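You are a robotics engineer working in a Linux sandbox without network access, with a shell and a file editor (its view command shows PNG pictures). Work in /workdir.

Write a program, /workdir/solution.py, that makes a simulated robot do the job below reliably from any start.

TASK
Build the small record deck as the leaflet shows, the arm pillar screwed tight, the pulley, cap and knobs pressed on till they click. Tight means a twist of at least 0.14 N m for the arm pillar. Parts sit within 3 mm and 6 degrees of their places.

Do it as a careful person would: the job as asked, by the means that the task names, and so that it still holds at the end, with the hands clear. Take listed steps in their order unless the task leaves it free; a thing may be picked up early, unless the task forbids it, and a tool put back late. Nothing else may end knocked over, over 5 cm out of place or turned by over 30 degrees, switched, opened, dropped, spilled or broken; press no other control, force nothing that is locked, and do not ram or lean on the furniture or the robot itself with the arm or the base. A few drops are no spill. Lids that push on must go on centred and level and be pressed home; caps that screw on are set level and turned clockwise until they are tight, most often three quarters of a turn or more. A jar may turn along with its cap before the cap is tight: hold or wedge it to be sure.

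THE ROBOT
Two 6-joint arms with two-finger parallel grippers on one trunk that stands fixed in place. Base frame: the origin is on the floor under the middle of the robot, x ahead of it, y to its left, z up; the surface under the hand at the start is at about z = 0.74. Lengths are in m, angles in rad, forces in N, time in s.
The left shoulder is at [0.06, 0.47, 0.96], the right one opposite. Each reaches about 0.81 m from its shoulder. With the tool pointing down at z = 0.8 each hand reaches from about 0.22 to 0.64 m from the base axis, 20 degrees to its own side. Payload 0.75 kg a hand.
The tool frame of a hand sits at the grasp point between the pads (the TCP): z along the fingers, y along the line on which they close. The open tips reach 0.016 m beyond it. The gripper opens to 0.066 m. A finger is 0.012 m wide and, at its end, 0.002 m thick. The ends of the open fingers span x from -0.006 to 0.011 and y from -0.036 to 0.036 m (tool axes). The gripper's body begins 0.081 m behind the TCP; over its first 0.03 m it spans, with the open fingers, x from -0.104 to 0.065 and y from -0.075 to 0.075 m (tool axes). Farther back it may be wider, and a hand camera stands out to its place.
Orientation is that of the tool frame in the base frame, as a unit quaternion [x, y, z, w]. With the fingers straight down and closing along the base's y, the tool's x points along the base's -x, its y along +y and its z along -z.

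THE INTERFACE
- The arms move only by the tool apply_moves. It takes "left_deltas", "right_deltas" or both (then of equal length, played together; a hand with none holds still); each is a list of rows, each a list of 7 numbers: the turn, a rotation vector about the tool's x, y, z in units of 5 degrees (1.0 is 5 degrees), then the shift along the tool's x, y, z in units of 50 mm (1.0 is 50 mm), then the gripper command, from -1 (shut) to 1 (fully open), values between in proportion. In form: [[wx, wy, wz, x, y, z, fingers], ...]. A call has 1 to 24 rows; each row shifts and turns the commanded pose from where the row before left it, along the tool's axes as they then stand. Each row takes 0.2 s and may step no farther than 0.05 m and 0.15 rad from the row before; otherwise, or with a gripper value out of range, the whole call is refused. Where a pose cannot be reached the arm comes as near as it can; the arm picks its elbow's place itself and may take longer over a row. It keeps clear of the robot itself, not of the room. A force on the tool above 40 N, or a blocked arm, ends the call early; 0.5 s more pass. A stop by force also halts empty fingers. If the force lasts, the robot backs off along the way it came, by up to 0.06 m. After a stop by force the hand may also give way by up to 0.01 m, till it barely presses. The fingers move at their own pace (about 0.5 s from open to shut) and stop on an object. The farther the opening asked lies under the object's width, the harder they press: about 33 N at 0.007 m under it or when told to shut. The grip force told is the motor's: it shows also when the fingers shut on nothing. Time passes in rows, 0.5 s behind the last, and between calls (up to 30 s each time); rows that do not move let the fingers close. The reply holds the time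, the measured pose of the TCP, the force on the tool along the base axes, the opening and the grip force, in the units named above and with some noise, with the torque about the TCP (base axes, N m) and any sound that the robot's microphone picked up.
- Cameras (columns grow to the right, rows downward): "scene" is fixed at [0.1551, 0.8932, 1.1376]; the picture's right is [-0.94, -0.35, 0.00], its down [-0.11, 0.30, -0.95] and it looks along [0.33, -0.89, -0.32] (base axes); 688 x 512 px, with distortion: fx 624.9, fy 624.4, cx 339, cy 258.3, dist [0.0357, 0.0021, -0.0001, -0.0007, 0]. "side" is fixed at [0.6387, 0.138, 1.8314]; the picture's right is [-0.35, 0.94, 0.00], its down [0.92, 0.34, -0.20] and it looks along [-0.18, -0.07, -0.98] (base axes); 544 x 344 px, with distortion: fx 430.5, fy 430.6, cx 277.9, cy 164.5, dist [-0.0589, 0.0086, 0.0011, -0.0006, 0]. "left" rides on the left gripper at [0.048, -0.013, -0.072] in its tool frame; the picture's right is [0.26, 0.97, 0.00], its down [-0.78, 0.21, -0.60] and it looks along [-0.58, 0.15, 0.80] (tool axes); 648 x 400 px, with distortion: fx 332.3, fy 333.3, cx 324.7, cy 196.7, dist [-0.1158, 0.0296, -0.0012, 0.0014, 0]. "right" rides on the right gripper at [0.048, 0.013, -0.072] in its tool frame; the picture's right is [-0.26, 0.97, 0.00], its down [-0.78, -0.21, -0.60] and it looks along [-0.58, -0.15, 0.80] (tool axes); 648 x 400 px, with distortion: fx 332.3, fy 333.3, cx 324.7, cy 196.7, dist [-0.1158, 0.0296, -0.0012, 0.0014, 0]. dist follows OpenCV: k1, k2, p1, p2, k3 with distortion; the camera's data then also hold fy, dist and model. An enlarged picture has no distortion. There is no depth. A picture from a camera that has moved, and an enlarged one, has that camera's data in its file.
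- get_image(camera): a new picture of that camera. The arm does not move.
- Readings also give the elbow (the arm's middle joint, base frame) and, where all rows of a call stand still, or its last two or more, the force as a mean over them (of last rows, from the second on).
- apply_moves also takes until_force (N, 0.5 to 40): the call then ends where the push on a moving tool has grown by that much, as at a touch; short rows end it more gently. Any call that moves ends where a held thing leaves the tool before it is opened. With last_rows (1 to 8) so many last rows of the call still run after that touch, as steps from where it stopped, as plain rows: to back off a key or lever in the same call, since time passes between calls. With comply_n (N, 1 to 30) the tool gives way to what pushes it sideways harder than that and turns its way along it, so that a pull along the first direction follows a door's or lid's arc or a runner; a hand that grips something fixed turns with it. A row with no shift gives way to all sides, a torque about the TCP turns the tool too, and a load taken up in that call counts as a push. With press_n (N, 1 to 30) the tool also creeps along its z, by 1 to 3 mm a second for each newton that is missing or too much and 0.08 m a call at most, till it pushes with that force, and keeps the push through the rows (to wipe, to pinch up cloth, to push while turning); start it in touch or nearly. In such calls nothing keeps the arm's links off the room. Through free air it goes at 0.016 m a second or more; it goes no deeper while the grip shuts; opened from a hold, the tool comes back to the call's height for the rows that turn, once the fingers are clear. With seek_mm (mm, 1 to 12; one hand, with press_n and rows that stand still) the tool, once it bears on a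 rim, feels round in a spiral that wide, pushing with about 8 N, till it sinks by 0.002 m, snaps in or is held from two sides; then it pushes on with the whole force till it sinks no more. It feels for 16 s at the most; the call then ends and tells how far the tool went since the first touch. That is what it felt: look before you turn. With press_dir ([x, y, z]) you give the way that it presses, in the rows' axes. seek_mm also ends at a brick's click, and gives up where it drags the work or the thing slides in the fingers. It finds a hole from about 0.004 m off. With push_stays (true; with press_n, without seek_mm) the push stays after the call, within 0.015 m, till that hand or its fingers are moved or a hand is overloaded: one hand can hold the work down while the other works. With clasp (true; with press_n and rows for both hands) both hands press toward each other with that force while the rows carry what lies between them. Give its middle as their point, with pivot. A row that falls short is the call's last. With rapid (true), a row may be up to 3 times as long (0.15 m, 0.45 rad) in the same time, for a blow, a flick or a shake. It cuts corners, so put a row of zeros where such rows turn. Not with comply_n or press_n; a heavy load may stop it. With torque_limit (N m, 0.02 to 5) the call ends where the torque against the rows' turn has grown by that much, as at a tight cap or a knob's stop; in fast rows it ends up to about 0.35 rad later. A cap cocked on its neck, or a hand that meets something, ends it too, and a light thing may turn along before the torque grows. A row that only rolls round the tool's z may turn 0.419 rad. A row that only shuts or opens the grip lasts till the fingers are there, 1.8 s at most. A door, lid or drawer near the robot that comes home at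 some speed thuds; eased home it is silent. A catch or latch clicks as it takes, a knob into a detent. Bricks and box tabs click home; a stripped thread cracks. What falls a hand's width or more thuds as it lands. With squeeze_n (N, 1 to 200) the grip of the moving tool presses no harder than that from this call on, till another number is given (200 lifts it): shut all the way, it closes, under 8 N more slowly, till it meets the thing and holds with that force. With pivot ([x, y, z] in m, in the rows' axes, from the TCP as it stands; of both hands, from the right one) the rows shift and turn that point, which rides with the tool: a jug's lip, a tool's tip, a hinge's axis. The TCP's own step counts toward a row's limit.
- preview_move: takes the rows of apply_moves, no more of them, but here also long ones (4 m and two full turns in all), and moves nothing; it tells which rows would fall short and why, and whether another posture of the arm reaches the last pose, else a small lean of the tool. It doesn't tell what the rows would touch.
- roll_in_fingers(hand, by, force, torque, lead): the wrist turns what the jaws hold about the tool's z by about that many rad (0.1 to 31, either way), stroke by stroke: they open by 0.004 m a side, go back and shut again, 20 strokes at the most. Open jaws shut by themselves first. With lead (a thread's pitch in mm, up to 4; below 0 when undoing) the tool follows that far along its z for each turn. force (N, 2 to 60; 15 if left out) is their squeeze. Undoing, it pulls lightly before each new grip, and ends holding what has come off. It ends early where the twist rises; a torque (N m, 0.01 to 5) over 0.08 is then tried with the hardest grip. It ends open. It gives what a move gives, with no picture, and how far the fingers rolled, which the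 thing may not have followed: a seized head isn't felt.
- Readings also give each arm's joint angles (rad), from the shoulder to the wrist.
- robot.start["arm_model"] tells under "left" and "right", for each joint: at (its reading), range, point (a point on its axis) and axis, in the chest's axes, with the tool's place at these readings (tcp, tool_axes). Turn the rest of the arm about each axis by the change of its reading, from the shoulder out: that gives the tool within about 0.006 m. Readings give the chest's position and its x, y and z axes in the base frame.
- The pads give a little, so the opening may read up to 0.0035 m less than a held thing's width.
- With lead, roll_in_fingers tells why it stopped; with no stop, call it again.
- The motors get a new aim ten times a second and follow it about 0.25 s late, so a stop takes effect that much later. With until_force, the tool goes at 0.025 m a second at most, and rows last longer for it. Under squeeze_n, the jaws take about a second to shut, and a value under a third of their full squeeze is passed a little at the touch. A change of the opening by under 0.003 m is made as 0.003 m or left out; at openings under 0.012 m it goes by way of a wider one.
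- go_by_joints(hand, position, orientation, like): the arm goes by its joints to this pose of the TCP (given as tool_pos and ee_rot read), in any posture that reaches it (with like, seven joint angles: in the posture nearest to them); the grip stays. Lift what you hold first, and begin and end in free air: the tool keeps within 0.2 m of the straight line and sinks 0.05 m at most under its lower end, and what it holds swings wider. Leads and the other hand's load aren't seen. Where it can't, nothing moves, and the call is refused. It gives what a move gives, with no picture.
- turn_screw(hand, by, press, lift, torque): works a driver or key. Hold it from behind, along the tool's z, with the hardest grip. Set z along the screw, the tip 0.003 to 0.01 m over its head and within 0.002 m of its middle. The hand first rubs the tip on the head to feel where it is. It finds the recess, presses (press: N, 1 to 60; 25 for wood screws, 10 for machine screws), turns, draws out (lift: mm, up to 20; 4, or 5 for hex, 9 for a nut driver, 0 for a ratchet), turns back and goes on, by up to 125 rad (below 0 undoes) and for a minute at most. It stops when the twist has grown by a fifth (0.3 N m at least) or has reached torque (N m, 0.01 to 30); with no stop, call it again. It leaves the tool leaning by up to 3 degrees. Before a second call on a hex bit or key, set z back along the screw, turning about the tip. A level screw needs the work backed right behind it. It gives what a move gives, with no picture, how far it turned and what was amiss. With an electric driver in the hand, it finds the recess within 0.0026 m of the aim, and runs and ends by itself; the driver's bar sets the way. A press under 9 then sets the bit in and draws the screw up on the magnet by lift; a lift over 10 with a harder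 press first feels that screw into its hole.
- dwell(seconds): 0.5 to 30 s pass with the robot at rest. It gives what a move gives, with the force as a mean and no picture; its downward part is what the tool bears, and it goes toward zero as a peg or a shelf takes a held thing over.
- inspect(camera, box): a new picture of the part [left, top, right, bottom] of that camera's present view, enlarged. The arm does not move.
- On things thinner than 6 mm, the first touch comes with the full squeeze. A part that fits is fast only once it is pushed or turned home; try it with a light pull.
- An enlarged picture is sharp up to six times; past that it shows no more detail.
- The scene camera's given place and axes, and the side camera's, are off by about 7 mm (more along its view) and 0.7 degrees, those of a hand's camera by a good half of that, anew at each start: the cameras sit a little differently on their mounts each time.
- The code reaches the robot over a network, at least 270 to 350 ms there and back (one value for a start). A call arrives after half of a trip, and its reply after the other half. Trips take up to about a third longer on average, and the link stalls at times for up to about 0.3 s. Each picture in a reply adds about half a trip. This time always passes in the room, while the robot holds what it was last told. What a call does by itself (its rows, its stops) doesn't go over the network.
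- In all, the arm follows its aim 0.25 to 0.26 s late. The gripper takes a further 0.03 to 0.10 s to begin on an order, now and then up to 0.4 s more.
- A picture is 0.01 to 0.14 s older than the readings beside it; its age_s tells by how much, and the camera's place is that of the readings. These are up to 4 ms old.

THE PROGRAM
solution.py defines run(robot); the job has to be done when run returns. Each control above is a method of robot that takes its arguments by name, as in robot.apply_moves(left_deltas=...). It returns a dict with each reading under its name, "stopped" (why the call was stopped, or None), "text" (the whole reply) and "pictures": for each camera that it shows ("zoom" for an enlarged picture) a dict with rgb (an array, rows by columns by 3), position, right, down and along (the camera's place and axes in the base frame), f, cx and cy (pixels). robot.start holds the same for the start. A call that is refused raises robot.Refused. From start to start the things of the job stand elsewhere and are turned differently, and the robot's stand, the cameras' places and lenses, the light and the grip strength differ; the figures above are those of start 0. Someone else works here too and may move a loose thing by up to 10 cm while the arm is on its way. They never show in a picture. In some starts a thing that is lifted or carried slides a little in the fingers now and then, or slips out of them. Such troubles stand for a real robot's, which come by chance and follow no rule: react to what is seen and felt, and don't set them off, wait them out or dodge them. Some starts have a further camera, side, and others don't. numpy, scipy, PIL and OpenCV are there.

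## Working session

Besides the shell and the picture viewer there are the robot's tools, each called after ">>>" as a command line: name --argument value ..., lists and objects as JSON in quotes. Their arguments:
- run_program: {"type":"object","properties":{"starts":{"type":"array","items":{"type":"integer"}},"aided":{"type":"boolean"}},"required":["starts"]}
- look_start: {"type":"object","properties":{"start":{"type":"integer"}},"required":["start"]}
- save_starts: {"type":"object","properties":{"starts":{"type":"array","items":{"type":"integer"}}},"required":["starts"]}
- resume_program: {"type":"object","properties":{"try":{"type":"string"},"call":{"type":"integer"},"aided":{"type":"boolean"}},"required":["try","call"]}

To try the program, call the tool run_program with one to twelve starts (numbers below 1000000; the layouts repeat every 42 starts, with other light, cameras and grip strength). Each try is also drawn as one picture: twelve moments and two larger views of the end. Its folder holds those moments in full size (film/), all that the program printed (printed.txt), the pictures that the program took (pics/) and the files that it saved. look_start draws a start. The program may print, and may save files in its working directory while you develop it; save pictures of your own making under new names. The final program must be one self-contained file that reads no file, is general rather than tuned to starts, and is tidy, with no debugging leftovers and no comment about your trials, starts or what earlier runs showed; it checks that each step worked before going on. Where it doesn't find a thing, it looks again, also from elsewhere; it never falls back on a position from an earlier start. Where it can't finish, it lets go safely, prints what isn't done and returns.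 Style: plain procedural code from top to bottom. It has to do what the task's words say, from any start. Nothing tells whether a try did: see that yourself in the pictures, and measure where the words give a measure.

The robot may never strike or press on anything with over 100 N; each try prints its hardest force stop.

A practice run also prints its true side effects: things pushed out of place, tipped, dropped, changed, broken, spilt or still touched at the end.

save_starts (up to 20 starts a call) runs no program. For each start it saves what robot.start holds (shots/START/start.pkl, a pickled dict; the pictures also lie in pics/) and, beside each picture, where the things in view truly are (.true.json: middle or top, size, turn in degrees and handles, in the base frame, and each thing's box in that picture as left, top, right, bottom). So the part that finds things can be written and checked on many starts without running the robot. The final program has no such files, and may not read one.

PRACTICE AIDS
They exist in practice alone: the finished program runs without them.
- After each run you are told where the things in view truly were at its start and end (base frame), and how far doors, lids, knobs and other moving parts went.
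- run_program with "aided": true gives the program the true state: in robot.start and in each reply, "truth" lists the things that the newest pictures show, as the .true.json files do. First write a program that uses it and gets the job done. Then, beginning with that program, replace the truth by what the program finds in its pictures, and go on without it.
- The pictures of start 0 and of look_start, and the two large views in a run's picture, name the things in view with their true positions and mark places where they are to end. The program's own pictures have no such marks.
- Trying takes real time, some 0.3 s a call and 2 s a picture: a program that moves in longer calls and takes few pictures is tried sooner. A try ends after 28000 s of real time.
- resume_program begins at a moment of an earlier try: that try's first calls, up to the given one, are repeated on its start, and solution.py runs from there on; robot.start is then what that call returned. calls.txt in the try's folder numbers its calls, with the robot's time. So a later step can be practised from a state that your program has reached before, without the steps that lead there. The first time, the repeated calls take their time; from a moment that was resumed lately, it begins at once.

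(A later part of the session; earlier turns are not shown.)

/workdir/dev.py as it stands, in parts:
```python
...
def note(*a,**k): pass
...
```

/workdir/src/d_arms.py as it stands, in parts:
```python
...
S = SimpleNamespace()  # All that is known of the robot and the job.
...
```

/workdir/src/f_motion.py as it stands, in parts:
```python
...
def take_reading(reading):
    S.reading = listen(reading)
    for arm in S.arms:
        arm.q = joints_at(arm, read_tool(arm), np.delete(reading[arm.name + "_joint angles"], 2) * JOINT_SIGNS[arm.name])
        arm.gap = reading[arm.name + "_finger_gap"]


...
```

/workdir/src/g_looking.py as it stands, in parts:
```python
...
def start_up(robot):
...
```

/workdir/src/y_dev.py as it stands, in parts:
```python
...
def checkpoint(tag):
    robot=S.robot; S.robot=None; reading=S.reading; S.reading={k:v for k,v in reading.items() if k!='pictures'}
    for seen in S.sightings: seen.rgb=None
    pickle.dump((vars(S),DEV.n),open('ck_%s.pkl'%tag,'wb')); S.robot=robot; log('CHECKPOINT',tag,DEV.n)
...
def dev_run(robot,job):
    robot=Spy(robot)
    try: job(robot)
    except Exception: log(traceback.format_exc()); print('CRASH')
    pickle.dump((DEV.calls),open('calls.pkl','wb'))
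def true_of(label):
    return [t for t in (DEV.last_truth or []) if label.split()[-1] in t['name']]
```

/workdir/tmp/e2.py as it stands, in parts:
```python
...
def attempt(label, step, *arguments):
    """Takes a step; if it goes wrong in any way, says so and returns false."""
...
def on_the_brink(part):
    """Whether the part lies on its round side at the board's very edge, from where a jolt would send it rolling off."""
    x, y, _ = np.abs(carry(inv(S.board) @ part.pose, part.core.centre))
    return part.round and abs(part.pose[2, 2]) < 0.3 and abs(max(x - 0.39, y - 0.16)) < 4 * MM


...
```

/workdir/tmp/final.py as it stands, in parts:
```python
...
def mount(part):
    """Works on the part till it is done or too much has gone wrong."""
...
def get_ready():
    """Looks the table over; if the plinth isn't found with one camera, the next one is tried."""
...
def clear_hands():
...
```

```bash
cd /workdir && cat > exp/run_arm.py <<'EOF'
TRIES=5
plain_recover=recover
def recover(part):
    plain_recover(part)
    take_reading(S.robot.dwell(seconds=0.5)); checkpoint('rec%d'%DEV.n)
    log('TRUTH',true_of(part.label))
def job(robot):
    start_up(robot); get_ready('scene')
    for part in S.parts:
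        if part.pose is not None and on_the_brink(part):
            attempt(part.label, lift_away, part)
            clear_hands()
            attempt(part.label, locate, part)
    for part in S.parts[:7]:
        note('checkpoint', part, None, [])
        if not mount(part): break
    clear_hands()
    print([p.done for p in S.parts[:7]])
def run(robot): dev_run(robot,job)
EOF
./mk exp/run_arm.py; sed -n 95,181p src/b_shapes.py; cat src/e_room.py
```

```text
2767 solution.py

def shape_of(*pieces):
    edges = [np.c_[e[:, :12], np.full(len(e), n if p.solids else -1)] for n, p in enumerate(pieces) for e in p.edges]
    barrels = [b + (n,) for n, p in enumerate(pieces) for b in p.barrels]
    solids = [s for p in pieces for s in p.solids]
    patches = [np.array(column) for column in zip(*[patch for p in pieces for patch in p.patches])]
    return SimpleNamespace(edges=np.vstack(edges) if edges else np.zeros((0, 13)), barrels=barrels, solids=solids,
                           patches=patches,
                           corners=np.vstack([s.corners for s in solids] or [np.zeros(3)]))


# The plinth's frame: the middle of its top, x to the right and y to the back as seen from the knobs' side.
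BEARING, IDLER_POST, MOTOR_SHAFT = (-25, 8, 0), (-66, 48.2, 0), (-75.5, 21.8, 0)
STUD, SOCKET, KNOB_SHAFTS = (105, 55, 0), (105, -20, 0), ((-117, -75, 0), (56, -80, 0))
PLINTH_TOP = 36 * MM

PLINTH_PIECES = (
    block((-139.5, -99.5, -28.7), (139.5, 99.5, 0), "wood"),
    ring(10.9, 0.3, at=BEARING), ring(5.1, 0.3, at=BEARING),
    cylinder(7, 0, 3, "metal", at=IDLER_POST), cylinder(3, 3, 16, "metal", (0, 1), IDLER_POST),
    ring(9, 1, at=MOTOR_SHAFT), cylinder(2, 1, 11, "metal", (0, 0.8), MOTOR_SHAFT),
    cylinder(4, 0, 14, "metal", (0, 1), STUD),
    outline(np.array(SOCKET) + [(-5.3, -3.7, 0), (5.3, -3.7, 0), (5.3, 3.7, 0), (-5.3, 3.7, 0)], EZ),
    *[cylinder(6, 0, 2, "metal", at=at) for at in KNOB_SHAFTS],
    *[cylinder(3, 2, 12, "metal", (0, 1), at) for at in KNOB_SHAFTS])
PLINTH_WITH_PLATTER = shape_of(*PLINTH_PIECES, cylinder(85, 4, 24, "metal", at=BEARING),
                               cylinder(83, 24, 26, "cork", at=BEARING), cylinder(18.5, 26, 38, "metal", at=BEARING))

SHAPES = {
    "plinth": shape_of(*PLINTH_PIECES),
    "idler": shape_of(cylinder(20, 0, 12, "red", middle="metal"),
                      ring(14.6, 12), ring(4.3, 12), ring(14.6, 0, -1), ring(4.3, 0, -1)),
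    "pulley": shape_of(cylinder(7, 0, 15, "brass", (0, 1)), *ends(3.3, 15, "brass")),
    "spindle": shape_of(cylinder(5, 0, 24, "metal", (1, 0)), cylinder(14, 24, 42, "metal"),
                        cylinder(3.5, 42, 70, "metal", (0, 1))),
    "platter": shape_of(cylinder(85, 0, 20, "metal"), cylinder(83, 20, 22, "cork"), cylinder(18.5, 22, 34, "metal"),
                        ring(3.7, 34)),
    "rest": shape_of(block((-5, -3.5, 0), (5, 3.5, 13), "cream"), block((-9, -6, 13), (9, 6, 40), "cream"),
                     *[polyhedron([(side * x, y, z) for x, z in ((5, 40), (9, 40), (9, 50), (7, 50), (5, 47)) for y in (-6, 6)],
                                  "cream") for side in (-1, 1)]),
    "pillar": shape_of(cylinder(13, 0, 24, "black"), cylinder(4, 24, 49, "metal", (0, 1.2)), ring(5, 0, -1)),
    "arm": shape_of(cylinder(11, 0, 16, "metal"), ring(4.2, 16),
                    cylinder(4, -100, -10, "metal", at=(0, 0, 8), axis=EY),
                    polyhedron([(x * half, y, 8 + z * half) for y, half in ((-100, 2.5), (-112.8, 2.5), (-114, 1.3))
                                for x in (-1, 1) for z in (-1, 1)], "metal"),
                    cylinder(5.5, 10, 16.5, "metal", at=(0, 0, 8), axis=EY),
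                    cylinder(4, 16.5, 40, "metal", (0, 1), (0, 0, 8), EY)),
    "cap": shape_of(cylinder(9.5, 0, 14, "orange", (0, 1.5)), *ends(5, 14, "orange")),
    "headshell": shape_of(block((-8, -15, 7), (8, 15, 21), "black"), block((-6, -14, 0), (6, 10, 7), "red"),
                          outline([(-2.7, 15, 11.3), (2.7, 15, 11.3), (2.7, 15, 16.7), (-2.7, 15, 16.7)], EY)),
    "counterweight": shape_of(cylinder(12, -9, 9, "metal"), ring(5.3, 9), ring(5.3, -9, -1)),
    "weight": shape_of(cylinder(20, 0, 16, "brass", (0, 2)), *ends(5, 16, "brass")),
    "knob": shape_of(cylinder(11, 0, 16, "cream", (0, 1.5)), *ends(4, 16, "cream")),
}

# The board's frame: the middle of its top, with the plinth's axes as both are laid out.
BOARD_THICKNESS = 10 * MM
BOARD = shape_of(block((-390, -160, -10), (390, 160, 0), "green"))
HOLDERS = shape_of(cylinder(11, 0, 12, "green", at=(194.5, 75, 0)), block((183, -4, 0), (206, 4, 22), "green"),
                   block((251, 8, 0), (256, 32, 4), "green"), block((274, 8, 0), (279, 32, 4), "green"),
                   block((321, -56.5, 0), (349.5, -32, 14.5), "green"), cylinder(10.5, 0, 22, "green", at=(-340, -110, 0)),
                   cylinder(3, 12, 24, "green", at=(194.5, 75, 0)))

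# The gripper, in the tool frame. A finger's sections are (z, x from, x to, y from, y to), y from its pad outward.
FINGER_TIP = np.array([3.7, 0, 16]) * MM
FINGER_SECTIONS = ((16, -1.5, 9, 0.3, 1.5), (-20, -13.6, 19.7, 3.4, 16.5), (-42, -22, 28, 5, 23), (-81, -16, 20, 6, 26))
GRIPPER_BODY = shape_of(
    block((-24, -75, -108), (26, 75, -81), "black"), block((-26, -26, -230), (26, 26, -108), "black"),
    hull([(x, y, z) for x, z in ((24, -81), (42, -72), (57, -65), (69, -82), (52, -97), (24, -97)) for y in (-28, 28)]),
    hull([(x, y, z) for x, z in ((-24, -108), (-97, -98), (-110, -118), (-70, -150), (-24, -145)) for y in (-26, 26)]))


def fingers(gap):
    pieces = []
    for side in (-1, 1):
        sections = [[(x, side * (gap / MM / 2 + y), s[0]) for x in s[1:3] for y in s[3:5]] for s in FINGER_SECTIONS]
        pieces += [hull(a + b) for a, b in zip(sections, sections[1:])]
    return shape_of(*pieces)


def finger_edges(gap):
    """The edges of the open fingers that the hand's own camera sees."""
    heel, fork = (-1.51, 0.3, 15.9), (2.54, 1.9, -2.41)
    ends = [(heel, (8.96, 0.3, 15.9)), (heel, (-13.56, 3.43, -20)), (fork, (-3.41, 3.43, -20)),
            (fork, (6.07, 3.43, -20)), ((8.96, 0.54, 15.9), (16.29, 15.74, -20))]
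    return shape_of(piece([line(*[(np.array(p) * MM + EY * gap / 2) * (1, side, 1) for p in pair], EX, EX)
                           for side in (-1, 1) for pair in ends]))


# ---------------------------------------------------------------- free space
# The room is a map of heights on a millimetre grid, in three versions with growing margins round the things.

EXACT, TIGHT, ROOMY = 0, 1, 2
MAP_CORNER, MAP_SIZE = np.array([-0.1, -0.9]), (1100, 1800)


def cells(points):
    return np.round((points[..., :2] - MAP_CORNER) / MM).astype(np.int32)


def raise_ground(ground, corners):
    spots = cv2.convexHull(np.ascontiguousarray(cells(corners)[:, ::-1]))[:, 0]
    low, high = np.clip(spots.min(0), 0, None), np.clip(spots.max(0) + 1, 0, None)
    patch = ground[low[1]:high[1], low[0]:high[0]]
    if patch.size:
        np.maximum(patch, cv2.fillConvexPoly(np.zeros_like(patch), spots - low, float(corners[:, 2].max())), out=patch)


def bodies(without=()):
    """The shapes and poses of all that is known to stand on the table."""
    fixed = [] if S.board is None else [(BOARD, S.board), (HOLDERS, S.board), (SHAPES["plinth"], plinth_pose())]
    return fixed + [(part.shape, pose_of(part)) for part in S.parts
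                    if part.pose is not None and not any(part is other for other in without)]


def pose_of(part):
    """A mounted part's pose is kept in the plinth's frame."""
    return plinth_pose() @ part.pose if part.mounted else part.pose


def ground_map(things):
    """Heights of the table, the robot's stand, the leaflet behind the board and the given things."""
    ground = np.full(MAP_SIZE, TABLE_HEIGHT, np.float32)
    raise_ground(ground, np.array([(x, y, 0.85) for x in (-0.1, 0.185) for y in (-0.9, 0.9)]))
    for shoulder in SHOULDERS.values():
        raise_ground(ground, shoulder + np.array([(x, y, 0.04) for x in (-0.1, 0.1) for y in (-0.1, 0.1)]))
    if S.board is None:
        raise_ground(ground, np.array([(x, y, 0.85) for x in (0.2, 0.8) for y in (-0.7, 0.7)]))
    board = frame((0.44, 0, TABLE_HEIGHT + BOARD_THICKNESS), rot(EZ * -np.pi / 2)) if S.board is None else S.board
    for back in np.arange(0, 0.16, 0.008):
        raise_ground(ground, carry(board, [(x, y, 1.8 * back - 0.008) for x in (-0.3, 0.3) for y in (0.195 + back, 0.6)]))
    for shape, T in things:
        for solid in shape.solids:
            raise_ground(ground, carry(T, solid.corners))
    discs = [cv2.getStructuringElement(cv2.MORPH_ELLIPSE, (n, n)) for n in (5, 17)]
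    return np.array([ground, cv2.dilate(ground, discs[0]), cv2.dilate(ground, discs[1]) + 4 * MM])


def fixed_ground():
    """Heights of the table, the board, the tone arm's pedestal, the plinth and the platter on it, drawn in at their edges."""
    ground = np.full(MAP_SIZE, S.board[2, 3] - BOARD_THICKNESS, np.float32)
    raise_ground(ground, carry(S.board, BOARD.corners))
    raise_ground(ground, carry(S.board, HOLDERS.solids[0].corners))
    raise_ground(ground, carry(plinth_pose(), SHAPES["plinth"].solids[0].corners))
    for part in S.parts:
        if part.name == "platter" and part.mounted:
            raise_ground(ground, carry(pose_of(part), part.shape.solids[1].corners))
    return cv2.erode(ground, np.ones((5, 5)))


def height_at(ground, points):
    spots = np.clip(cells(points), 0, np.array(MAP_SIZE) - 1)
    return ground[spots[..., 0], spots[..., 1]]


def skin(shape, spacing):
    """Points on the surfaces of a shape's solids, about `spacing` apart."""
    points = []
    for solid in shape.solids:
        for a, b, c in solid.corners[ConvexHull(solid.corners).simplices]:
            n = int(max(norm(a - b), norm(b - c), norm(c - a)) / spacing * 1.5) + 1
            i, j = np.triu_indices(n + 1)
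            points.append(a + np.outer(j / n, b - a) + np.outer(i / n, c - b))
    points = np.vstack(points)
    points = points[np.argsort(-np.linalg.norm(points - points.mean(0), axis=1))]
    return points[np.unique(np.round(points / spacing), axis=0, return_index=True)[1]]


BODY_SKIN = skin(GRIPPER_BODY, 14 * MM)
FINGER_SKIN = np.r_[[p for p in skin(fingers(0), 3.5 * MM) if p[2] > -12 * MM],
                    [p for p in skin(fingers(0), 9 * MM) if p[2] <= -12 * MM]]


def hand_points(gap):
    """Points on the gripper, and for each the least map that it must clear: the exact one near the finger tips."""
    points = np.r_[FINGER_SKIN + np.outer(np.sign(FINGER_SKIN[:, 1]), EY * gap / 2), BODY_SKIN]
    return points, np.where(points[:, 2] < -25 * MM, TIGHT, EXACT)


def clearance(ground, T, points, maps):
    """The least height of the points over the ground, for one pose or a stack of them."""
    placed = points @ np.swapaxes(T[..., :3, :3], -1, -2) + T[..., None, :3, 3]
    spots = np.clip(cells(placed), 0, np.array(MAP_SIZE) - 1)
    return (placed[..., 2] - ground[maps, spots[..., 0], spots[..., 1]]).min(-1)
```

>>> run_program --starts '[430324,268569]' --aided true

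```text
start 430324: the program ran to its end; ended at 1264 s after 579 calls; force stops 0; side effects: none; picture: runs/049_start430324/film.png
truly, at the start (base frame, m): deck plinth middle [0.551, -0.168, 0.776], turned 178.0 degrees; idler wheel middle [0.401, 0.082, 0.756], turned 87.0 degrees; platter spindle middle [0.373, 0.264, 0.775], turned 28.0 degrees; deck platter middle [0.565, 0.174, 0.767], turned -63.0 degrees; record weight middle [0.64, -0.435, 0.758], turned -2.0 degrees; arm rest middle [0.48, -0.475, 0.776], turned -90.0 degrees; tone arm middle [0.563, -0.335, 0.77], turned -90.0 degrees; counterweight middle [0.456, -0.351, 0.762], turned -116.0 degrees; headshell middle [0.431, -0.483, 0.76], turned 107.0 degrees; motor pulley middle [0.369, -0.119, 0.757], turned 37.0 degrees; arm pillar middle [0.451, -0.424, 0.763], turned 107.0 degrees; pivot cap middle [0.491, -0.409, 0.757], turned 163.0 degrees; deck knob middle [0.427, -0.308, 0.758], turned -70.0 degrees; deck knob middle [0.661, -0.387, 0.758], turned 30.0 degrees; record deck parts board middle [0.525, -0.14, 0.756], turned -90.0 degrees
truly, at the end (base frame, m): deck plinth middle [0.519, -0.184, 0.776], turned 171.0 degrees; idler wheel middle [0.576, -0.242, 0.795], turned 45.0 degrees; platter spindle middle [0.542, -0.195, 0.799], turned -34.0 degrees; deck platter middle [0.543, -0.195, 0.807], turned -109.0 degrees; record weight middle [0.64, -0.435, 0.758], turned -2.0 degrees; arm rest middle [0.419, -0.147, 0.798], turned -9.0 degrees; tone arm middle [0.412, -0.185, 0.818], turned 171.0 degrees; counterweight middle [0.456, -0.351, 0.762], turned -116.0 degrees; headshell middle [0.431, -0.483, 0.76], turned 107.0 degrees; motor pulley middle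 [0.59, -0.217, 0.795], turned 46.0 degrees; arm pillar middle [0.406, -0.221, 0.811], turned -132.0 degrees; pivot cap middle [0.491, -0.409, 0.757], turned 163.0 degrees; deck knob middle [0.427, -0.308, 0.758], turned -70.0 degrees; deck knob middle [0.661, -0.387, 0.758], turned 30.0 degrees
[True, True, True, True, True, True, True]

start 268569: the program ran to its end; ended at 1361 s after 674 calls; force stops 0; side effects: none; picture: runs/049_start268569/film.png
truly, at the start (base frame, m): deck plinth middle [0.465, -0.14, 0.776], turned -90.0 degrees; idler wheel middle [0.352, 0.09, 0.756], turned 51.0 degrees; platter spindle middle [0.365, 0.195, 0.785], turned -90.0 degrees; deck platter middle [0.513, 0.223, 0.767], turned 80.0 degrees; record weight middle [0.623, -0.467, 0.758], turned 71.0 degrees; arm rest middle [0.43, -0.475, 0.776], turned -90.0 degrees; tone arm middle [0.513, -0.335, 0.77], turned -90.0 degrees; counterweight middle [0.519, -0.475, 0.762], turned -7.0 degrees; headshell middle [0.458, -0.429, 0.76], turned 175.0 degrees; motor pulley middle [0.328, -0.154, 0.757], turned 1.0 degrees; arm pillar middle [0.559, -0.41, 0.763], turned 50.0 degrees; pivot cap middle [0.402, -0.357, 0.757], turned 138.0 degrees; deck knob middle [0.303, -0.304, 0.752], turned 48.0 degrees; deck knob middle [0.337, -0.399, 0.758], turned -154.0 degrees; record deck parts board middle [0.475, -0.14, 0.756], turned -90.0 degrees
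truly, at the end (base frame, m): deck plinth middle [0.463, -0.141, 0.776], turned -91.0 degrees; idler wheel middle [0.512, -0.076, 0.795], turned 10.0 degrees; platter spindle middle [0.471, -0.116, 0.799], turned -150.0 degrees; deck platter middle [0.471, -0.116, 0.807], turned 68.0 degrees; record weight middle [0.623, -0.467, 0.758], turned 71.0 degrees; arm rest middle [0.441, -0.246, 0.798], turned -91.0 degrees; tone arm middle [0.479, -0.246, 0.818], turned -91.0 degrees; counterweight middle [0.519, -0.475, 0.762], turned -7.0 degrees; headshell middle [0.458, -0.429, 0.76], turned 175.0 degrees; arm pillar middle [0.516, -0.247, 0.811], turned -103.0 degrees; pivot cap middle [0.402, -0.357, 0.757], turned 138.0 degrees; deck knob middle [0.303, -0.304, 0.752], turned 47.0 degrees; deck knob middle [0.337, -0.399, 0.758], turned -154.0 degrees
spindle: it is not between the fingers
spindle: it is not on its seat
tone arm: it did not sit right
[True, True, True, True, True, True, True]
```

```bash
cd /workdir; for r in runs/049_start430324 runs/049_start268569; do echo == $r; ls $r; grep -n "!\|SETBACK\|CHECKPOINT\|room" $r/log.txt | cut -c1-260; done; cat lg
```

```text
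== runs/049_start430324
calls.pkl
calls.txt
ck_0pulley.pkl
ck_1idler.pkl
ck_2spindle.pkl
ck_3platter.pkl
ck_4rest.pkl
ck_5pillar.pkl
ck_6arm.pkl
dev.pkl
film
film.png
log.txt
n
pics
printed.txt
solution.py
3:  85  243 CHECKPOINT 0pulley 85
41: 128  355   ! apply_moves None heard: snap
48: 135  371 CHECKPOINT 1idler 135
76: 169  458 CHECKPOINT 2spindle 169
124: 236  650 CHECKPOINT 3platter 236
166: 297  841 CHECKPOINT 4rest 297
201: 337  939 CHECKPOINT 5pillar 337
203: 341  985 #196 room knob  ('right', array([0.1 , 0.06, 0.01]), array([-1.,  0.,  0.]), np.float64(0.04), np.float64(0.2730271753385988), np.float64(0.7642497393456282))
313: 533 1653 CHECKPOINT 6arm 533
== runs/049_start268569
calls.pkl
calls.txt
ck_0pulley.pkl
ck_1idler.pkl
ck_2spindle.pkl
ck_3platter.pkl
ck_4rest.pkl
ck_5pillar.pkl
ck_6arm.pkl
ck_rec220.pkl
ck_rec254.pkl
ck_rec651.pkl
dev.pkl
film
film.png
log.txt
n
pics
printed.txt
solution.py
3:  80  257 CHECKPOINT 0pulley 80
42: 122  356   ! apply_moves None heard: snap
49: 129  371 CHECKPOINT 1idler 129
87: 175  487 CHECKPOINT 2spindle 175
97: 193  544 #93 SETBACK plinth  spindle: it is not between the fingers
110: 220  598 CHECKPOINT rec220 220
118: 230  618 #112 SETBACK plinth  spindle: it is not on its seat
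131: 254  661 CHECKPOINT rec254 254
179: 314  805 CHECKPOINT 3platter 314
213: 356  928 CHECKPOINT 4rest 356
242: 389 1009 CHECKPOINT 5pillar 389
337: 553 1612 CHECKPOINT 6arm 553
407: 634 1835 #395 SETBACK plinth  tone arm: it did not sit right
416: 651 1884 CHECKPOINT rec651 651
#!/bin/bash
# lg RUN FROM_TAG TO_TAG [extra-exclude-regex]
awk "/CHECKPOINT $2/{f=1} /CHECKPOINT $3/{if(f&&n++)exit} f{n++;print}" /workdir/runs/$1/log.txt | egrep -v "${4:-zzzz}" | sed -E 's/ +/ /g; s/np.float64//g; s/merit 0.00 //; s/plinth plinth/plinth/; s/^ ?([0-9]+) [0-9]+ /\1 /; s/\[ /[/g; s/ \]/]/g' | cut -c1-${W:-150}
```

```bash
cd /workdir && for r in runs/049_start430324 runs/049_start268569; do echo == $r; sed -n '/CHECKPOINT 6arm/,$p' $r/log.txt | grep -v "close plinth\|slide" | cut -c1-200; done
```

```text
== runs/049_start430324
 533 1653 CHECKPOINT 6arm 533
 537 1663 #306 examine arm merit 0.31 edge 0.47 n 661 at [ 781.47 -366.18  748.18] axis [-0.12  0.01  0.99] 
 539 1669 #307 plinth plinth merit 0.00 edge 0.58 n 132 moved [ 0.87  0.12 -0.2   0.01 -0.08 -0.05] 
 541 1671 #308 plinth plinth merit 0.00 edge 0.62 n 156 moved [-0.43 -0.57 -0.37 -0.05 -0.02  0.08] 
 543 1674 #309 plinth plinth merit 0.00 edge 0.76 n 87 moved [-0.43 -0.29 -0.04 -0.02  0.04  0.02] 
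 547 1709 #310 examine arm merit 0.61 edge 0.74 n 569 at [ 569.33 -328.9   772.28] axis [ 0.   -0.01  1.  ] 
 547 1709 #311 plan arm  ('right', 0, np.float64(0.12), np.float64(0.13))
 549 1714 #312 measure arm merit 0.64 edge 0.76 n 225 moved [-0.61 -0.39 -0.3  -0.41  0.15  0.08] 
 553 1720 #316 closed arm  [20.7   0.18 -1.06  0.6 ]
 556 1733 #317 measure arm merit 0.56 edge 0.66 n 221 moved [-0.01 -0.14  0.04  0.05 -0.25 -0.75] 
 556 1733 #318 measure arm merit 0.56 edge 0.65 n 222 moved [ 0.02 -0.13  0.05  0.13 -0.36 -0.78] 
 559 1743 #319 measure arm merit 0.62 edge 0.73 n 223 moved [ 0.01 -0.05  0.04 -0.33 -0.14 -0.81] 
 559 1744 #320 measure arm merit 0.62 edge 0.73 n 222 moved [ 0.04 -0.15  0.03 -0.71 -0.33 -0.95] 
 560 1746 #321 plinth plinth merit 0.00 edge 0.84 n 188 moved [-0.42 -0.27  0.09 -0.    0.03  0.02] 
 562 1750 #322 plinth plinth merit 0.00 edge 0.84 n 192 moved [-0.26 -0.2   0.12  0.    0.01 -0.01] 
 562 1750 #323 measure arm merit 0.59 edge 0.70 n 231 moved [-0.07 -0.07 -0.09 -0.15  0.04 -0.15] 
 562 1751 #324 measure arm merit 0.59 edge 0.69 n 232 moved [-0.07 -0.08 -0.09 -0.23  0.01 -0.18] 
 572 1782 #336 tried arm  [-0.33 -0.22  0.   -0.41  0.1   0.52 -0.04]
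 577 1795 #337 plinth plinth merit 0.00 edge 0.81 n 246 moved [-0.    0.43  0.03 -0.01 -0.02 -0.03] 
 578 1796 #338 measure arm merit 0.60 edge 0.72 n 397 moved [-0.35 -0.09  0.57 -0.3  -0.14 -0.19] 
 578 1796 #339 seated arm  [105.33  55.14  24.77]
 578 1796 #340 error arm  [0.57 0.37 0.38]
== runs/049_start268569
 553 1612 CHECKPOINT 6arm 553
 557 1619 #326 examine arm merit 0.61 edge 0.73 n 534 at [ 516.93 -340.41  770.01] axis [ 0.   -0.01  1.  ] 
 557 1620 #327 plan arm  ('right', 0, np.float64(0.06), np.float64(0.07))
 559 1623 #328 measure arm merit 0.55 edge 0.68 n 164 moved [-0.2   0.05 -0.2  -0.28 -0.05  0.04] 
 563 1630 #332 closed arm  [20.6  -0.33  0.17  0.37]
 566 1643 #333 measure arm merit 0.60 edge 0.71 n 201 moved [-0.2  -0.03  0.06 -0.01  0.15  0.03] 
 566 1643 #334 measure arm merit 0.60 edge 0.71 n 201 moved [-0.29 -0.05  0.16 -0.09  0.22  0.02] 
 568 1649 #335 measure arm merit 0.66 edge 0.78 n 202 moved [-0.59 -0.14  0.61 -0.    0.4   0.01] 
 568 1650 #336 measure arm merit 0.66 edge 0.78 n 201 moved [-0.76 -0.13  0.77  0.08  0.59  0.03] 
 571 1656 #337 measure arm merit 0.64 edge 0.75 n 200 moved [ 0.06  0.16  0.11  0.01  0.04 -0.08] 
 571 1656 #338 measure arm merit 0.64 edge 0.76 n 203 moved [-0.14  0.2   0.34  0.16  0.18 -0.04] 
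 580 1686 #348 lean arm  [11.94  5.9   2.8  10.1   0.  ]
 581 1692 #349 lean arm  [11.64  2.8   0.3   8.6   0.  ]
 582 1698 #350 lean arm  [4.64 6.5  3.1  7.   0.  ]
 583 1703 #351 lean arm  [ 4.33  6.4   2.6  13.9   0.  ]
 584 1709 #352 lean arm  [ 4.03  4.2   2.   18.6   0.  ]
 584 1709 #353 tried arm  [-0.27 -0.14  0.   14.04 -0.31  0.51 -0.88]
 589 1723 #354 plinth plinth merit 0.00 edge 0.76 n 109 moved [-1.02 -0.48  0.06  0.03  0.01 -0.37] 
 590 1724 #355 measure arm merit 0.59 edge 0.62 n 255 moved [-0.19 -0.03  5.16 -0.36  2.03  6.93] 
 590 1724 #356 seated arm  [105.03  54.81  29.36]
 590 1724 #357 error arm  [5.15 0.1  7.23]
 593 1728 #358 measure arm merit 0.54 edge 0.64 n 233 moved [-0.16  0.31  7.43 -0.59  1.62  7.42] 
 593 1728 #359 seated arm  [104.69  54.84  31.63]
 593 1728 #360 error arm  [7.43 0.42 7.61]
 595 1732 #361 measure arm merit 0.60 edge 0.71 n 158 moved [-0.72 -0.54 -0.98 -0.29  1.08 -0.08] 
 600 1740 #366 closed arm  [20.6  -0.2  -0.99  0.17]
 601 1744 #367 lean arm  [ 8.34 -3.6  -0.2   9.9   0.  ]
 602 1749 #368 lean arm  [ 8.14  3.1   1.6  15.4   0.  ]
 603 1755 #369 lean arm  [ 7.93  4.    3.6  17.3   0.  ]
 608 1768 #370 plinth plinth merit 0.00 edge 0.67 n 194 moved [ 0.18 -0.08  0.31  0.09  0.05  0.  ] 
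 609 1769 #371 measure arm merit 0.51 edge 0.55 n 293 moved [-0.18 -0.25  5.26 -0.24  0.76  6.98] 
 609 1769 #372 seated arm  [105.24  54.82  29.46]
 609 1769 #373 error arm  [5.25 0.21 7.02]
 611 1772 #374 measure arm merit 0.60 edge 0.72 n 164 moved [-0.79  0.48 -0.17 -0.62  1.69  1.36] 
 615 1779 #378 closed arm  [20.6   0.32 -0.15 -0.18]
 616 1784 #379 lean arm  [ 6.2  3.1  1.3 14.2  0. ]
 617 1789 #380 lean arm  [ 5.94  3.    0.9  18.1   0.  ]
 618 1794 #381 lean arm  [ 5.57  5.3   2.9  18.1   0.  ]
 623 1807 #382 plinth plinth merit 0.00 edge 0.65 n 72 moved [-0.1   0.58  0.09  0.02 -0.01 -0.22] 
 624 1808 #383 measure arm merit 0.55 edge 0.58 n 237 moved [-0.35  0.15  4.97 -0.42  1.7   9.48] 
 624 1809 #384 seated arm  [104.85  54.64  29.17]
 624 1809 #385 error arm  [4.97 0.26 9.64]
 624 1809 #386 plan arm  ('right', 2, np.float64(0.06), np.float64(0.06))
 626 1812 #387 measure arm merit 0.61 edge 0.73 n 161 moved [ 0.03 -0.45 -0.01 -0.12  1.07 -0.25] 
 631 1820 #392 closed arm  [20.6   0.5  -0.05 -0.09]
 634 1835 #393 measure arm merit 0.65 edge 0.77 n 202 moved [-0.23  0.01 -0.37  0.51 -1.45  1.  ] 
 634 1835 #394 measure arm merit 0.65 edge 0.77 n 202 moved [-0.17 -0.01 -0.39  0.36 -1.68  1.01] 
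 634 1835 #395 SETBACK plinth  tone arm: it did not sit right
 638 1852 #396 plinth plinth merit 0.00 edge 0.62 n 164 moved [-2.39  0.28 -0.6   0.13 -0.01 -0.15] 
 640 1857 #397 plinth plinth merit 0.00 edge 0.75 n 176 moved [ 0.48  0.06  0.35  0.01 -0.11  0.02] 
 642 1861 #398 plinth plinth merit 0.00 edge 0.81 n 297 moved [ 2.12  0.02  2.02 -0.14 -0.34 -0.07] 
 644 1868 #399 plinth plinth merit 0.00 edge 0.00 n 0 moved [0. 0. 0. 0. 0. 0.] 
 646 1873 #400 plinth plinth merit 0.00 edge 0.00 n 0 moved [0. 0. 0. 0. 0. 0.] 
 648 1878 #401 plinth plinth merit 0.00 edge 0.67 n 129 moved [-1.76 -0.22 -0.62  0.03  0.04 -0.12] 
 650 1882 #402 plinth plinth merit 0.00 edge 0.60 n 45 moved [-0.04  0.08 -0.41  0.03  0.02 -0.  ] 
 650 1882 #403 board plinth  [-0.88  2.44 -0.9   0.    0.   -0.22]
 651 1884 CHECKPOINT rec651 651
 651 1884 TRUTH [{'name': 'arm rest', 'centre': [0.441, -0.246, 0.798], 'size': [0.018, 0.012, 0.05], 'yaw': -91.0, 'tilt': 0, 'foot_top_z': [0.772, 0.823]}, {'name': 'tone arm', 'centre': [0.301, -0.
 654 1897 #404 measure arm merit 0.63 edge 0.74 n 203 moved [-0.26  0.05 -0.24  0.52 -1.46  1.42] 
 654 1898 #405 measure arm merit 0.63 edge 0.75 n 202 moved [-0.28  0.08 -0.16  0.66 -1.6   1.43] 
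 657 1903 #406 measure arm merit 0.61 edge 0.71 n 204 moved [ 0.17  0.14 -0.04  0.09 -0.22 -0.05] 
 657 1903 #407 measure arm merit 0.61 edge 0.72 n 204 moved [ 0.16  0.17 -0.    0.25 -0.28 -0.04] 
 667 1931 #419 tried arm  [-0.26 -0.14 -0.   -0.16 -1.25  2.57 -0.37]
 672 1944 #420 plinth plinth merit 0.00 edge 0.64 n 212 moved [ 0.57 -0.84  0.01  0.03  0.05 -0.1 ] 
 673 1945 #421 measure arm merit 0.60 edge 0.72 n 305 moved [-0.28 -0.02  0.16 -0.01  0.01  0.39] 
 673 1945 #422 seated arm  [105.02  54.72  24.36]
 673 1945 #423 error arm  [0.16 0.28 0.39]
```

```bash
cd /workdir && head -3 runs/048_start430324/calls.txt; python3 - <<'EOF'
import re
for r,a,b in (('049_start430324',530,580),('048_start430324',505,600),('048_start268569',505,640)):
    L=open('runs/%s/calls.txt'%r).read().splitlines()
    out=[]
    for l in L:
        m=re.match(r'\s*(\d+)\D+?([\d.]+)',l)
        if m and a<=int(m.group(1))<=b: out.append(re.sub(r'\s+',' ',l).replace('apply_moves','M').replace('get_image','G').replace('inspect','I'))
    print(r,' | '.join(out))
EOF
grep TRUTH runs/049_start268569/log.txt | cut -c1-900; W=200 ./lg 049_start268569 2spindle rec254 "close plinth|slide"
```

```text
1 4.7 s apply_moves
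2 7.8 s apply_moves
3 8.2 s get_image
049_start430324 530 1153.5 s M | 531 1153.8 s G | 532 1154.7 s I | 533 1156.6 s dwell | 534 1160.7 s M | 535 1161.0 s I | 536 1164.7 s M | 537 1165.1 s I | 538 1171.9 s M | 539 1172.3 s G | 540 1174.4 s M | 541 1174.8 s G | 542 1177.5 s M | 543 1177.9 s G | 544 1198.5 s M | 545 1199.0 s I | 546 1203.3 s M | 547 1203.7 s I | 548 1209.6 s M | 549 1210.0 s I | 550 1212.5 s M | 551 1213.7 s M | 552 1215.8 s M | 553 1217.2 s M | 554 1219.3 s M | 555 1221.6 s M | 556 1221.9 s I | 557 1228.6 s M | 558 1230.2 s M | 559 1230.5 s I | 560 1231.8 s G | 561 1234.2 s M | 562 1234.6 s G | 563 1237.2 s M | 564 1238.5 s M | 565 1239.8 s M | 566 1241.0 s M | 567 1242.3 s M | 568 1243.5 s M | 569 1244.8 s M | 570 1246.1 s M | 571 1247.4 s M | 572 1248.7 s M | 573 1250.2 s M | 574 1251.6 s M | 575 1254.5 s M | 576 1257.5 s M | 577 1257.9 s G | 578 1258.5 s I | 579 1263.3 s M
048_start430324 505 1115.3 s M | 506 1117.1 s M | 507 1117.5 s I | 508 1120.0 s M | 509 1122.1 s M | 510 1123.3 s M | 511 1124.8 s M | 512 1127.0 s M | 513 1129.1 s M | 514 1131.2 s M | 515 1133.3 s M | 516 1134.8 s M | 517 1136.3 s M | 518 1139.2 s M | 519 1144.9 s M | 520 1147.3 s M | 521 1147.7 s I | 522 1150.2 s M | 523 1151.5 s M | 524 1153.6 s M | 525 1154.8 s M | 526 1156.1 s M | 527 1157.5 s M | 528 1159.6 s M | 529 1161.7 s M | 530 1163.8 s M | 531 1165.8 s M | 532 1167.3 s M | 533 1168.8 s M | 534 1171.8 s M | 535 1173.4 s M | 536 1175.9 s M | 537 1176.3 s G | 538 1177.2 s I | 539 1181.9 s M | 540 1182.2 s I | 541 1185.8 s M | 542 1186.2 s I | 543 1194.2 s M | 544 1194.6 s G | 545 1196.7 s M | 546 1197.1 s G | 547 1200.0 s M | 548 1200.5 s G | 549 1231.2 s M | 550 1231.6 s I | 551 1235.8 s M | 552 1236.1 s I | 553 1242.2 s M | 554 1242.6 s I | 555 1245.1 s M | 556 1246.3 s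 M | 557 1248.4 s M | 558 1249.7 s M | 559 1251.0 s M | 560 1252.5 s M | 561 1254.6 s M | 562 1256.8 s M | 563 1257.2 s I | 564 1261.0 s M | 565 1262.5 s M | 566 1264.0 s M | 567 1266.9 s M | 568 1272.8 s M | 569 1273.9 s M | 570 1274.2 s G | 571 1277.6 s M | 572 1278.0 s G | 573 1281.2 s M | 574 1281.5 s G | 575 1287.3 s M | 576 1287.7 s G | 577 1290.8 s M | 578 1291.1 s G | 579 1295.1 s M | 580 1295.5 s G | 581 1298.6 s M | 582 1298.9 s G | 583 1302.6 s M | 584 1306.9 s M | 585 1307.3 s G | 586 1311.0 s M | 587 1311.3 s G | 588 1315.2 s M | 589 1315.6 s G | 590 1319.5 s M | 591 1319.8 s G | 592 1326.0 s M | 593 1329.7 s M | 594 1330.1 s G | 595 1333.2 s M | 596 1333.6 s G | 597 1336.5 s M | 598 1336.8 s G | 599 1339.6 s M | 600 1339.9 s G
048_start268569 505 1053.7 s M | 506 1054.0 s G | 507 1057.0 s M | 508 1057.3 s G | 509 1061.3 s M | 510 1065.6 s M | 511 1066.0 s G | 512 1069.1 s M | 513 1069.4 s G | 514 1073.3 s M | 515 1073.6 s G | 516 1077.0 s M | 517 1077.4 s G | 518 1083.0 s M | 519 1086.9 s M | 520 1087.2 s G | 521 1090.2 s M | 522 1090.5 s G | 523 1093.2 s M | 524 1093.6 s G | 525 1096.3 s M | 526 1096.6 s G | 527 1099.2 s M | 528 1099.5 s G | 529 1133.7 s M | 530 1134.1 s I | 531 1138.1 s M | 532 1138.5 s I | 533 1147.6 s M | 534 1147.9 s I | 535 1150.4 s M | 536 1151.7 s M | 537 1153.7 s M | 538 1155.0 s M | 539 1156.2 s M | 540 1157.7 s M | 541 1159.7 s M | 542 1162.2 s M | 543 1162.5 s I | 544 1169.1 s M | 545 1171.2 s M | 546 1176.8 s M | 547 1177.1 s G | 548 1180.6 s M | 549 1180.9 s G | 550 1183.4 s M | 551 1183.8 s G | 552 1188.6 s M | 553 1188.9 s G | 554 1192.5 s M | 555 1192.8 s G | 556 1196.7 s M | 557 1197.0 s G | 558 1200.3 s M | 559 1200.7 s G | 560 1204.8 s M | 561 1210.5 s M | 562 1210.9 s I | 563 1212.1 s G | 564 1218.2 s M | 565 1219.8 s M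 | 566 1225.5 s M | 567 1225.9 s G | 568 1229.3 s M | 569 1229.6 s G | 570 1232.2 s M | 571 1232.5 s G | 572 1237.2 s M | 573 1237.5 s G | 574 1240.9 s M | 575 1241.3 s G | 576 1245.2 s M | 577 1245.6 s G | 578 1249.1 s M | 579 1249.4 s G | 580 1256.1 s M | 581 1261.4 s M | 582 1261.7 s I | 583 1264.8 s M | 584 1266.1 s M | 585 1267.5 s M | 586 1269.0 s M | 587 1271.8 s M | 588 1276.2 s M | 589 1276.6 s I | 590 1280.7 s M | 591 1281.0 s I | 592 1288.2 s M | 593 1288.5 s I | 594 1291.0 s M | 595 1292.2 s M | 596 1294.3 s M | 597 1295.5 s M | 598 1297.0 s M | 599 1299.0 s M | 600 1301.3 s M | 601 1301.6 s I | 602 1306.9 s M | 603 1307.2 s I | 604 1308.4 s G | 605 1310.6 s M | 606 1310.9 s G | 607 1312.9 s M | 608 1314.2 s M | 609 1315.5 s M | 610 1316.8 s M | 611 1318.0 s M | 612 1319.2 s M | 613 1320.5 s M | 614 1321.9 s M | 615 1323.8 s M | 616 1325.8 s M | 617 1327.7 s M | 618 1328.9 s M | 619 1330.2 s M | 620 1331.4 s M | 621 1332.6 s M | 622 1333.8 s M | 623 1335.1 s M | 624 1336.4 s M | 625 1337.6 s M | 626 1338.8 s M | 627 1340.1 s M | 628 1341.3 s M | 629 1342.8 s M | 630 1344.8 s M | 631 1346.9 s M | 632 1348.7 s M | 633 1350.0 s M | 634 1351.2 s M | 635 1352.4 s M | 636 1353.6 s M | 637 1354.9 s M | 638 1356.1 s M | 639 1357.4 s M | 640 1358.6 s M
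 220  598 TRUTH [{'name': 'platter spindle', 'centre': [0.452, -0.075, 0.8], 'size': [0.028, 0.028, 0.07], 'yaw': 36.0, 'tilt': 90, 'foot_top_z': [0.785, 0.815]}]
 254  661 TRUTH [{'name': 'platter spindle', 'centre': [0.452, -0.075, 0.8], 'size': [0.028, 0.028, 0.07], 'yaw': 36.0, 'tilt': 90, 'foot_top_z': [0.785, 0.815]}]
 651 1884 TRUTH [{'name': 'arm rest', 'centre': [0.441, -0.246, 0.798], 'size': [0.018, 0.012, 0.05], 'yaw': -91.0, 'tilt': 0, 'foot_top_z': [0.772, 0.823]}, {'name': 'tone arm', 'centre': [0.301, -0.46, 1.128], 'size': [0.022, 0.154, 0.016], 'yaw': -111.0, 'tilt': 25, 'foot_top_z': [1.089, 1.168]}, {'name': 'arm pillar', 'centre': [0.516, -0.247, 0.811], 'size': [0.026, 0.026, 0.049], 'yaw': -103.0, 'tilt': 0, 'foot_top_z': [0.786, 0.835]}]
175 CHECKPOINT 2spindle 175
180 #84 examine spindle merit 0.66 edge 0.75 n 505 at [371.54 191.28 785.28] axis [-0.01 0. 1.] 
180 #85 plan spindle ('right', 48, (0.42), (0.63))
184 #86 measure spindle merit 0.55 edge 0.66 n 315 moved [1.03 -0.99 0.69 0.81 0.55 0.] 
188 #90 closed spindle [26.7 -0.38 0.56 1.41]
191 #91 measure spindle merit 0.58 edge 0.64 n 323 moved [0.11 1.45 -0.5 3.34 -0.56 -0.05] 
191 #92 measure spindle merit 0.58 edge 0.67 n 322 moved [0.01 1.63 -0.59 3.58 -0.42 -0.07] 
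193 #93 SETBACK plinth spindle: it is not between the fingers
198 #94 plinth edge 0.75 n 292 moved [-0.11 -0.21 0.04 0.03 0.1 0.11] 
200 #95 plinth edge 0.67 n 309 moved [-0.53 -0.17 -0.12 -0.03 0.09 0.06] 
202 #96 plinth edge 0.69 n 237 moved [-0.04 0.35 0.03 0.01 0.02 0.03] 
204 #97 plinth edge 0.00 n 0 moved [0. 0. 0. 0. 0. 0.] 
206 #98 plinth edge 0.00 n 0 moved [0. 0. 0. 0. 0. 0.] 
208 #99 plinth edge 0.00 n 0 moved [0. 0. 0. 0. 0. 0.] 
210 #100 plinth edge 0.00 n 0 moved [0. 0. 0. 0. 0. 0.] 
213 #101 plinth edge 0.55 n 70 moved [-0.11 0.25 -1.08 0.1 0.03 -0.01] 
215 #102 plinth edge 0.56 n 60 moved [0.1 0.38 -1.39 0.12 0.04 0.02] 
217 #103 plinth edge 0.00 n 0 moved [0. 0. 0. 0. 0. 0.] 
219 #104 plinth edge 0.00 n 0 moved [0. 0. 0. 0. 0. 0.] 
219 #105 board plinth [-1.65 -1.13 -1.33 0. 0. 0.19]
220 CHECKPOINT rec220 220
220 TRUTH [{'name': 'platter spindle', 'centre': [0.452, -0.075, 0.8], 'size': [0.028, 0.028, 0.07], 'yaw': 36.0, 'tilt': 90, 'foot_top_z': [0.785, 0.815]}]
223 #106 plinth edge 0.72 n 234 moved [-0.36 0.03 0.25 0.05 0.05 -0.] 
224 #107 measure spindle merit 0.09 edge 0.13 n 241 moved [-0.03 0.07 10.99 0.25 0.61 -0.02] 
226 #108 plinth edge 0.82 n 186 moved [0.08 0.16 -0.13 0.05 -0.05 -0.02] 
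227 #109 measure spindle merit 0.11 edge 0.14 n 252 moved [0.44 0.62 2.78 1.09 0.19 0.13] 
229 #110 plinth edge 0.73 n 265 moved [0.03 0.22 -0.02 0.07 0.03 0.07] 
230 #111 measure spindle merit 0.06 edge 0.11 n 197 moved [1.18 -0.6 -8.98 -1.97 -5.74 0.15] 
230 #112 SETBACK plinth spindle: it is not on its seat
232 #113 plinth edge 0.78 n 309 moved [0.04 -0.31 -0.08 0.01 0.08 -0.01] 
234 #114 plinth edge 0.68 n 346 moved [-0.12 0.12 -0.08 -0.02 0.05 0.05] 
236 #115 plinth edge 0.72 n 263 moved [-0.12 -0.03 -0.03 -0.02 0.03 -0.03] 
238 #116 plinth edge 0.00 n 0 moved [0. 0. 0. 0. 0. 0.] 
240 #117 plinth edge 0.00 n 0 moved [0. 0. 0. 0. 0. 0.] 
242 #118 plinth edge 0.00 n 0 moved [0. 0. 0. 0. 0. 0.] 
244 #119 plinth edge 0.00 n 0 moved [0. 0. 0. 0. 0. 0.] 
247 #120 plinth edge 0.61 n 68 moved [-0.27 0.03 -0.27 0.03 -0.01 -0.02] 
249 #121 plinth edge 0.60 n 57 moved [0.03 0.11 -0.45 0.04 0.01 0.] 
251 #122 plinth edge 0.00 n 0 moved [0. 0. 0. 0. 0. 0.] 
253 #123 plinth edge 0.00 n 0 moved [0. 0. 0. 0. 0. 0.] 
253 #124 board plinth [-0.12 0.18 0.45 0. 0. 0.02]
```

```bash
cd /workdir && python3 - <<'EOF'
from PIL import Image
import glob
a=Image.open('runs/048_start430324/film.png').crop((330,830,430,900)).resize((600,420),Image.LANCZOS)
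b=Image.open('runs/048_start268569/film.png').crop((170,810,270,880)).resize((600,420),Image.LANCZOS)
f=sorted(glob.glob('runs/049_start268569/n/326_*'))+sorted(glob.glob('runs/049_start268569/n/333_*'))
print(f)
im=Image.new('RGB',(1200,840)); im.paste(a,(0,0)); im.paste(b,(600,0))
for i,x in enumerate([f[0],f[-1]]):
    c=Image.open(x); c.thumbnail((600,420)); im.paste(c,(600*i,420))
im.save('tmp/z.png')
EOF
```

```text
['runs/049_start268569/n/326_examine_arm0.jpg', 'runs/049_start268569/n/326_examine_arm1.jpg', 'runs/049_start268569/n/333_measure_arm0.jpg']
```

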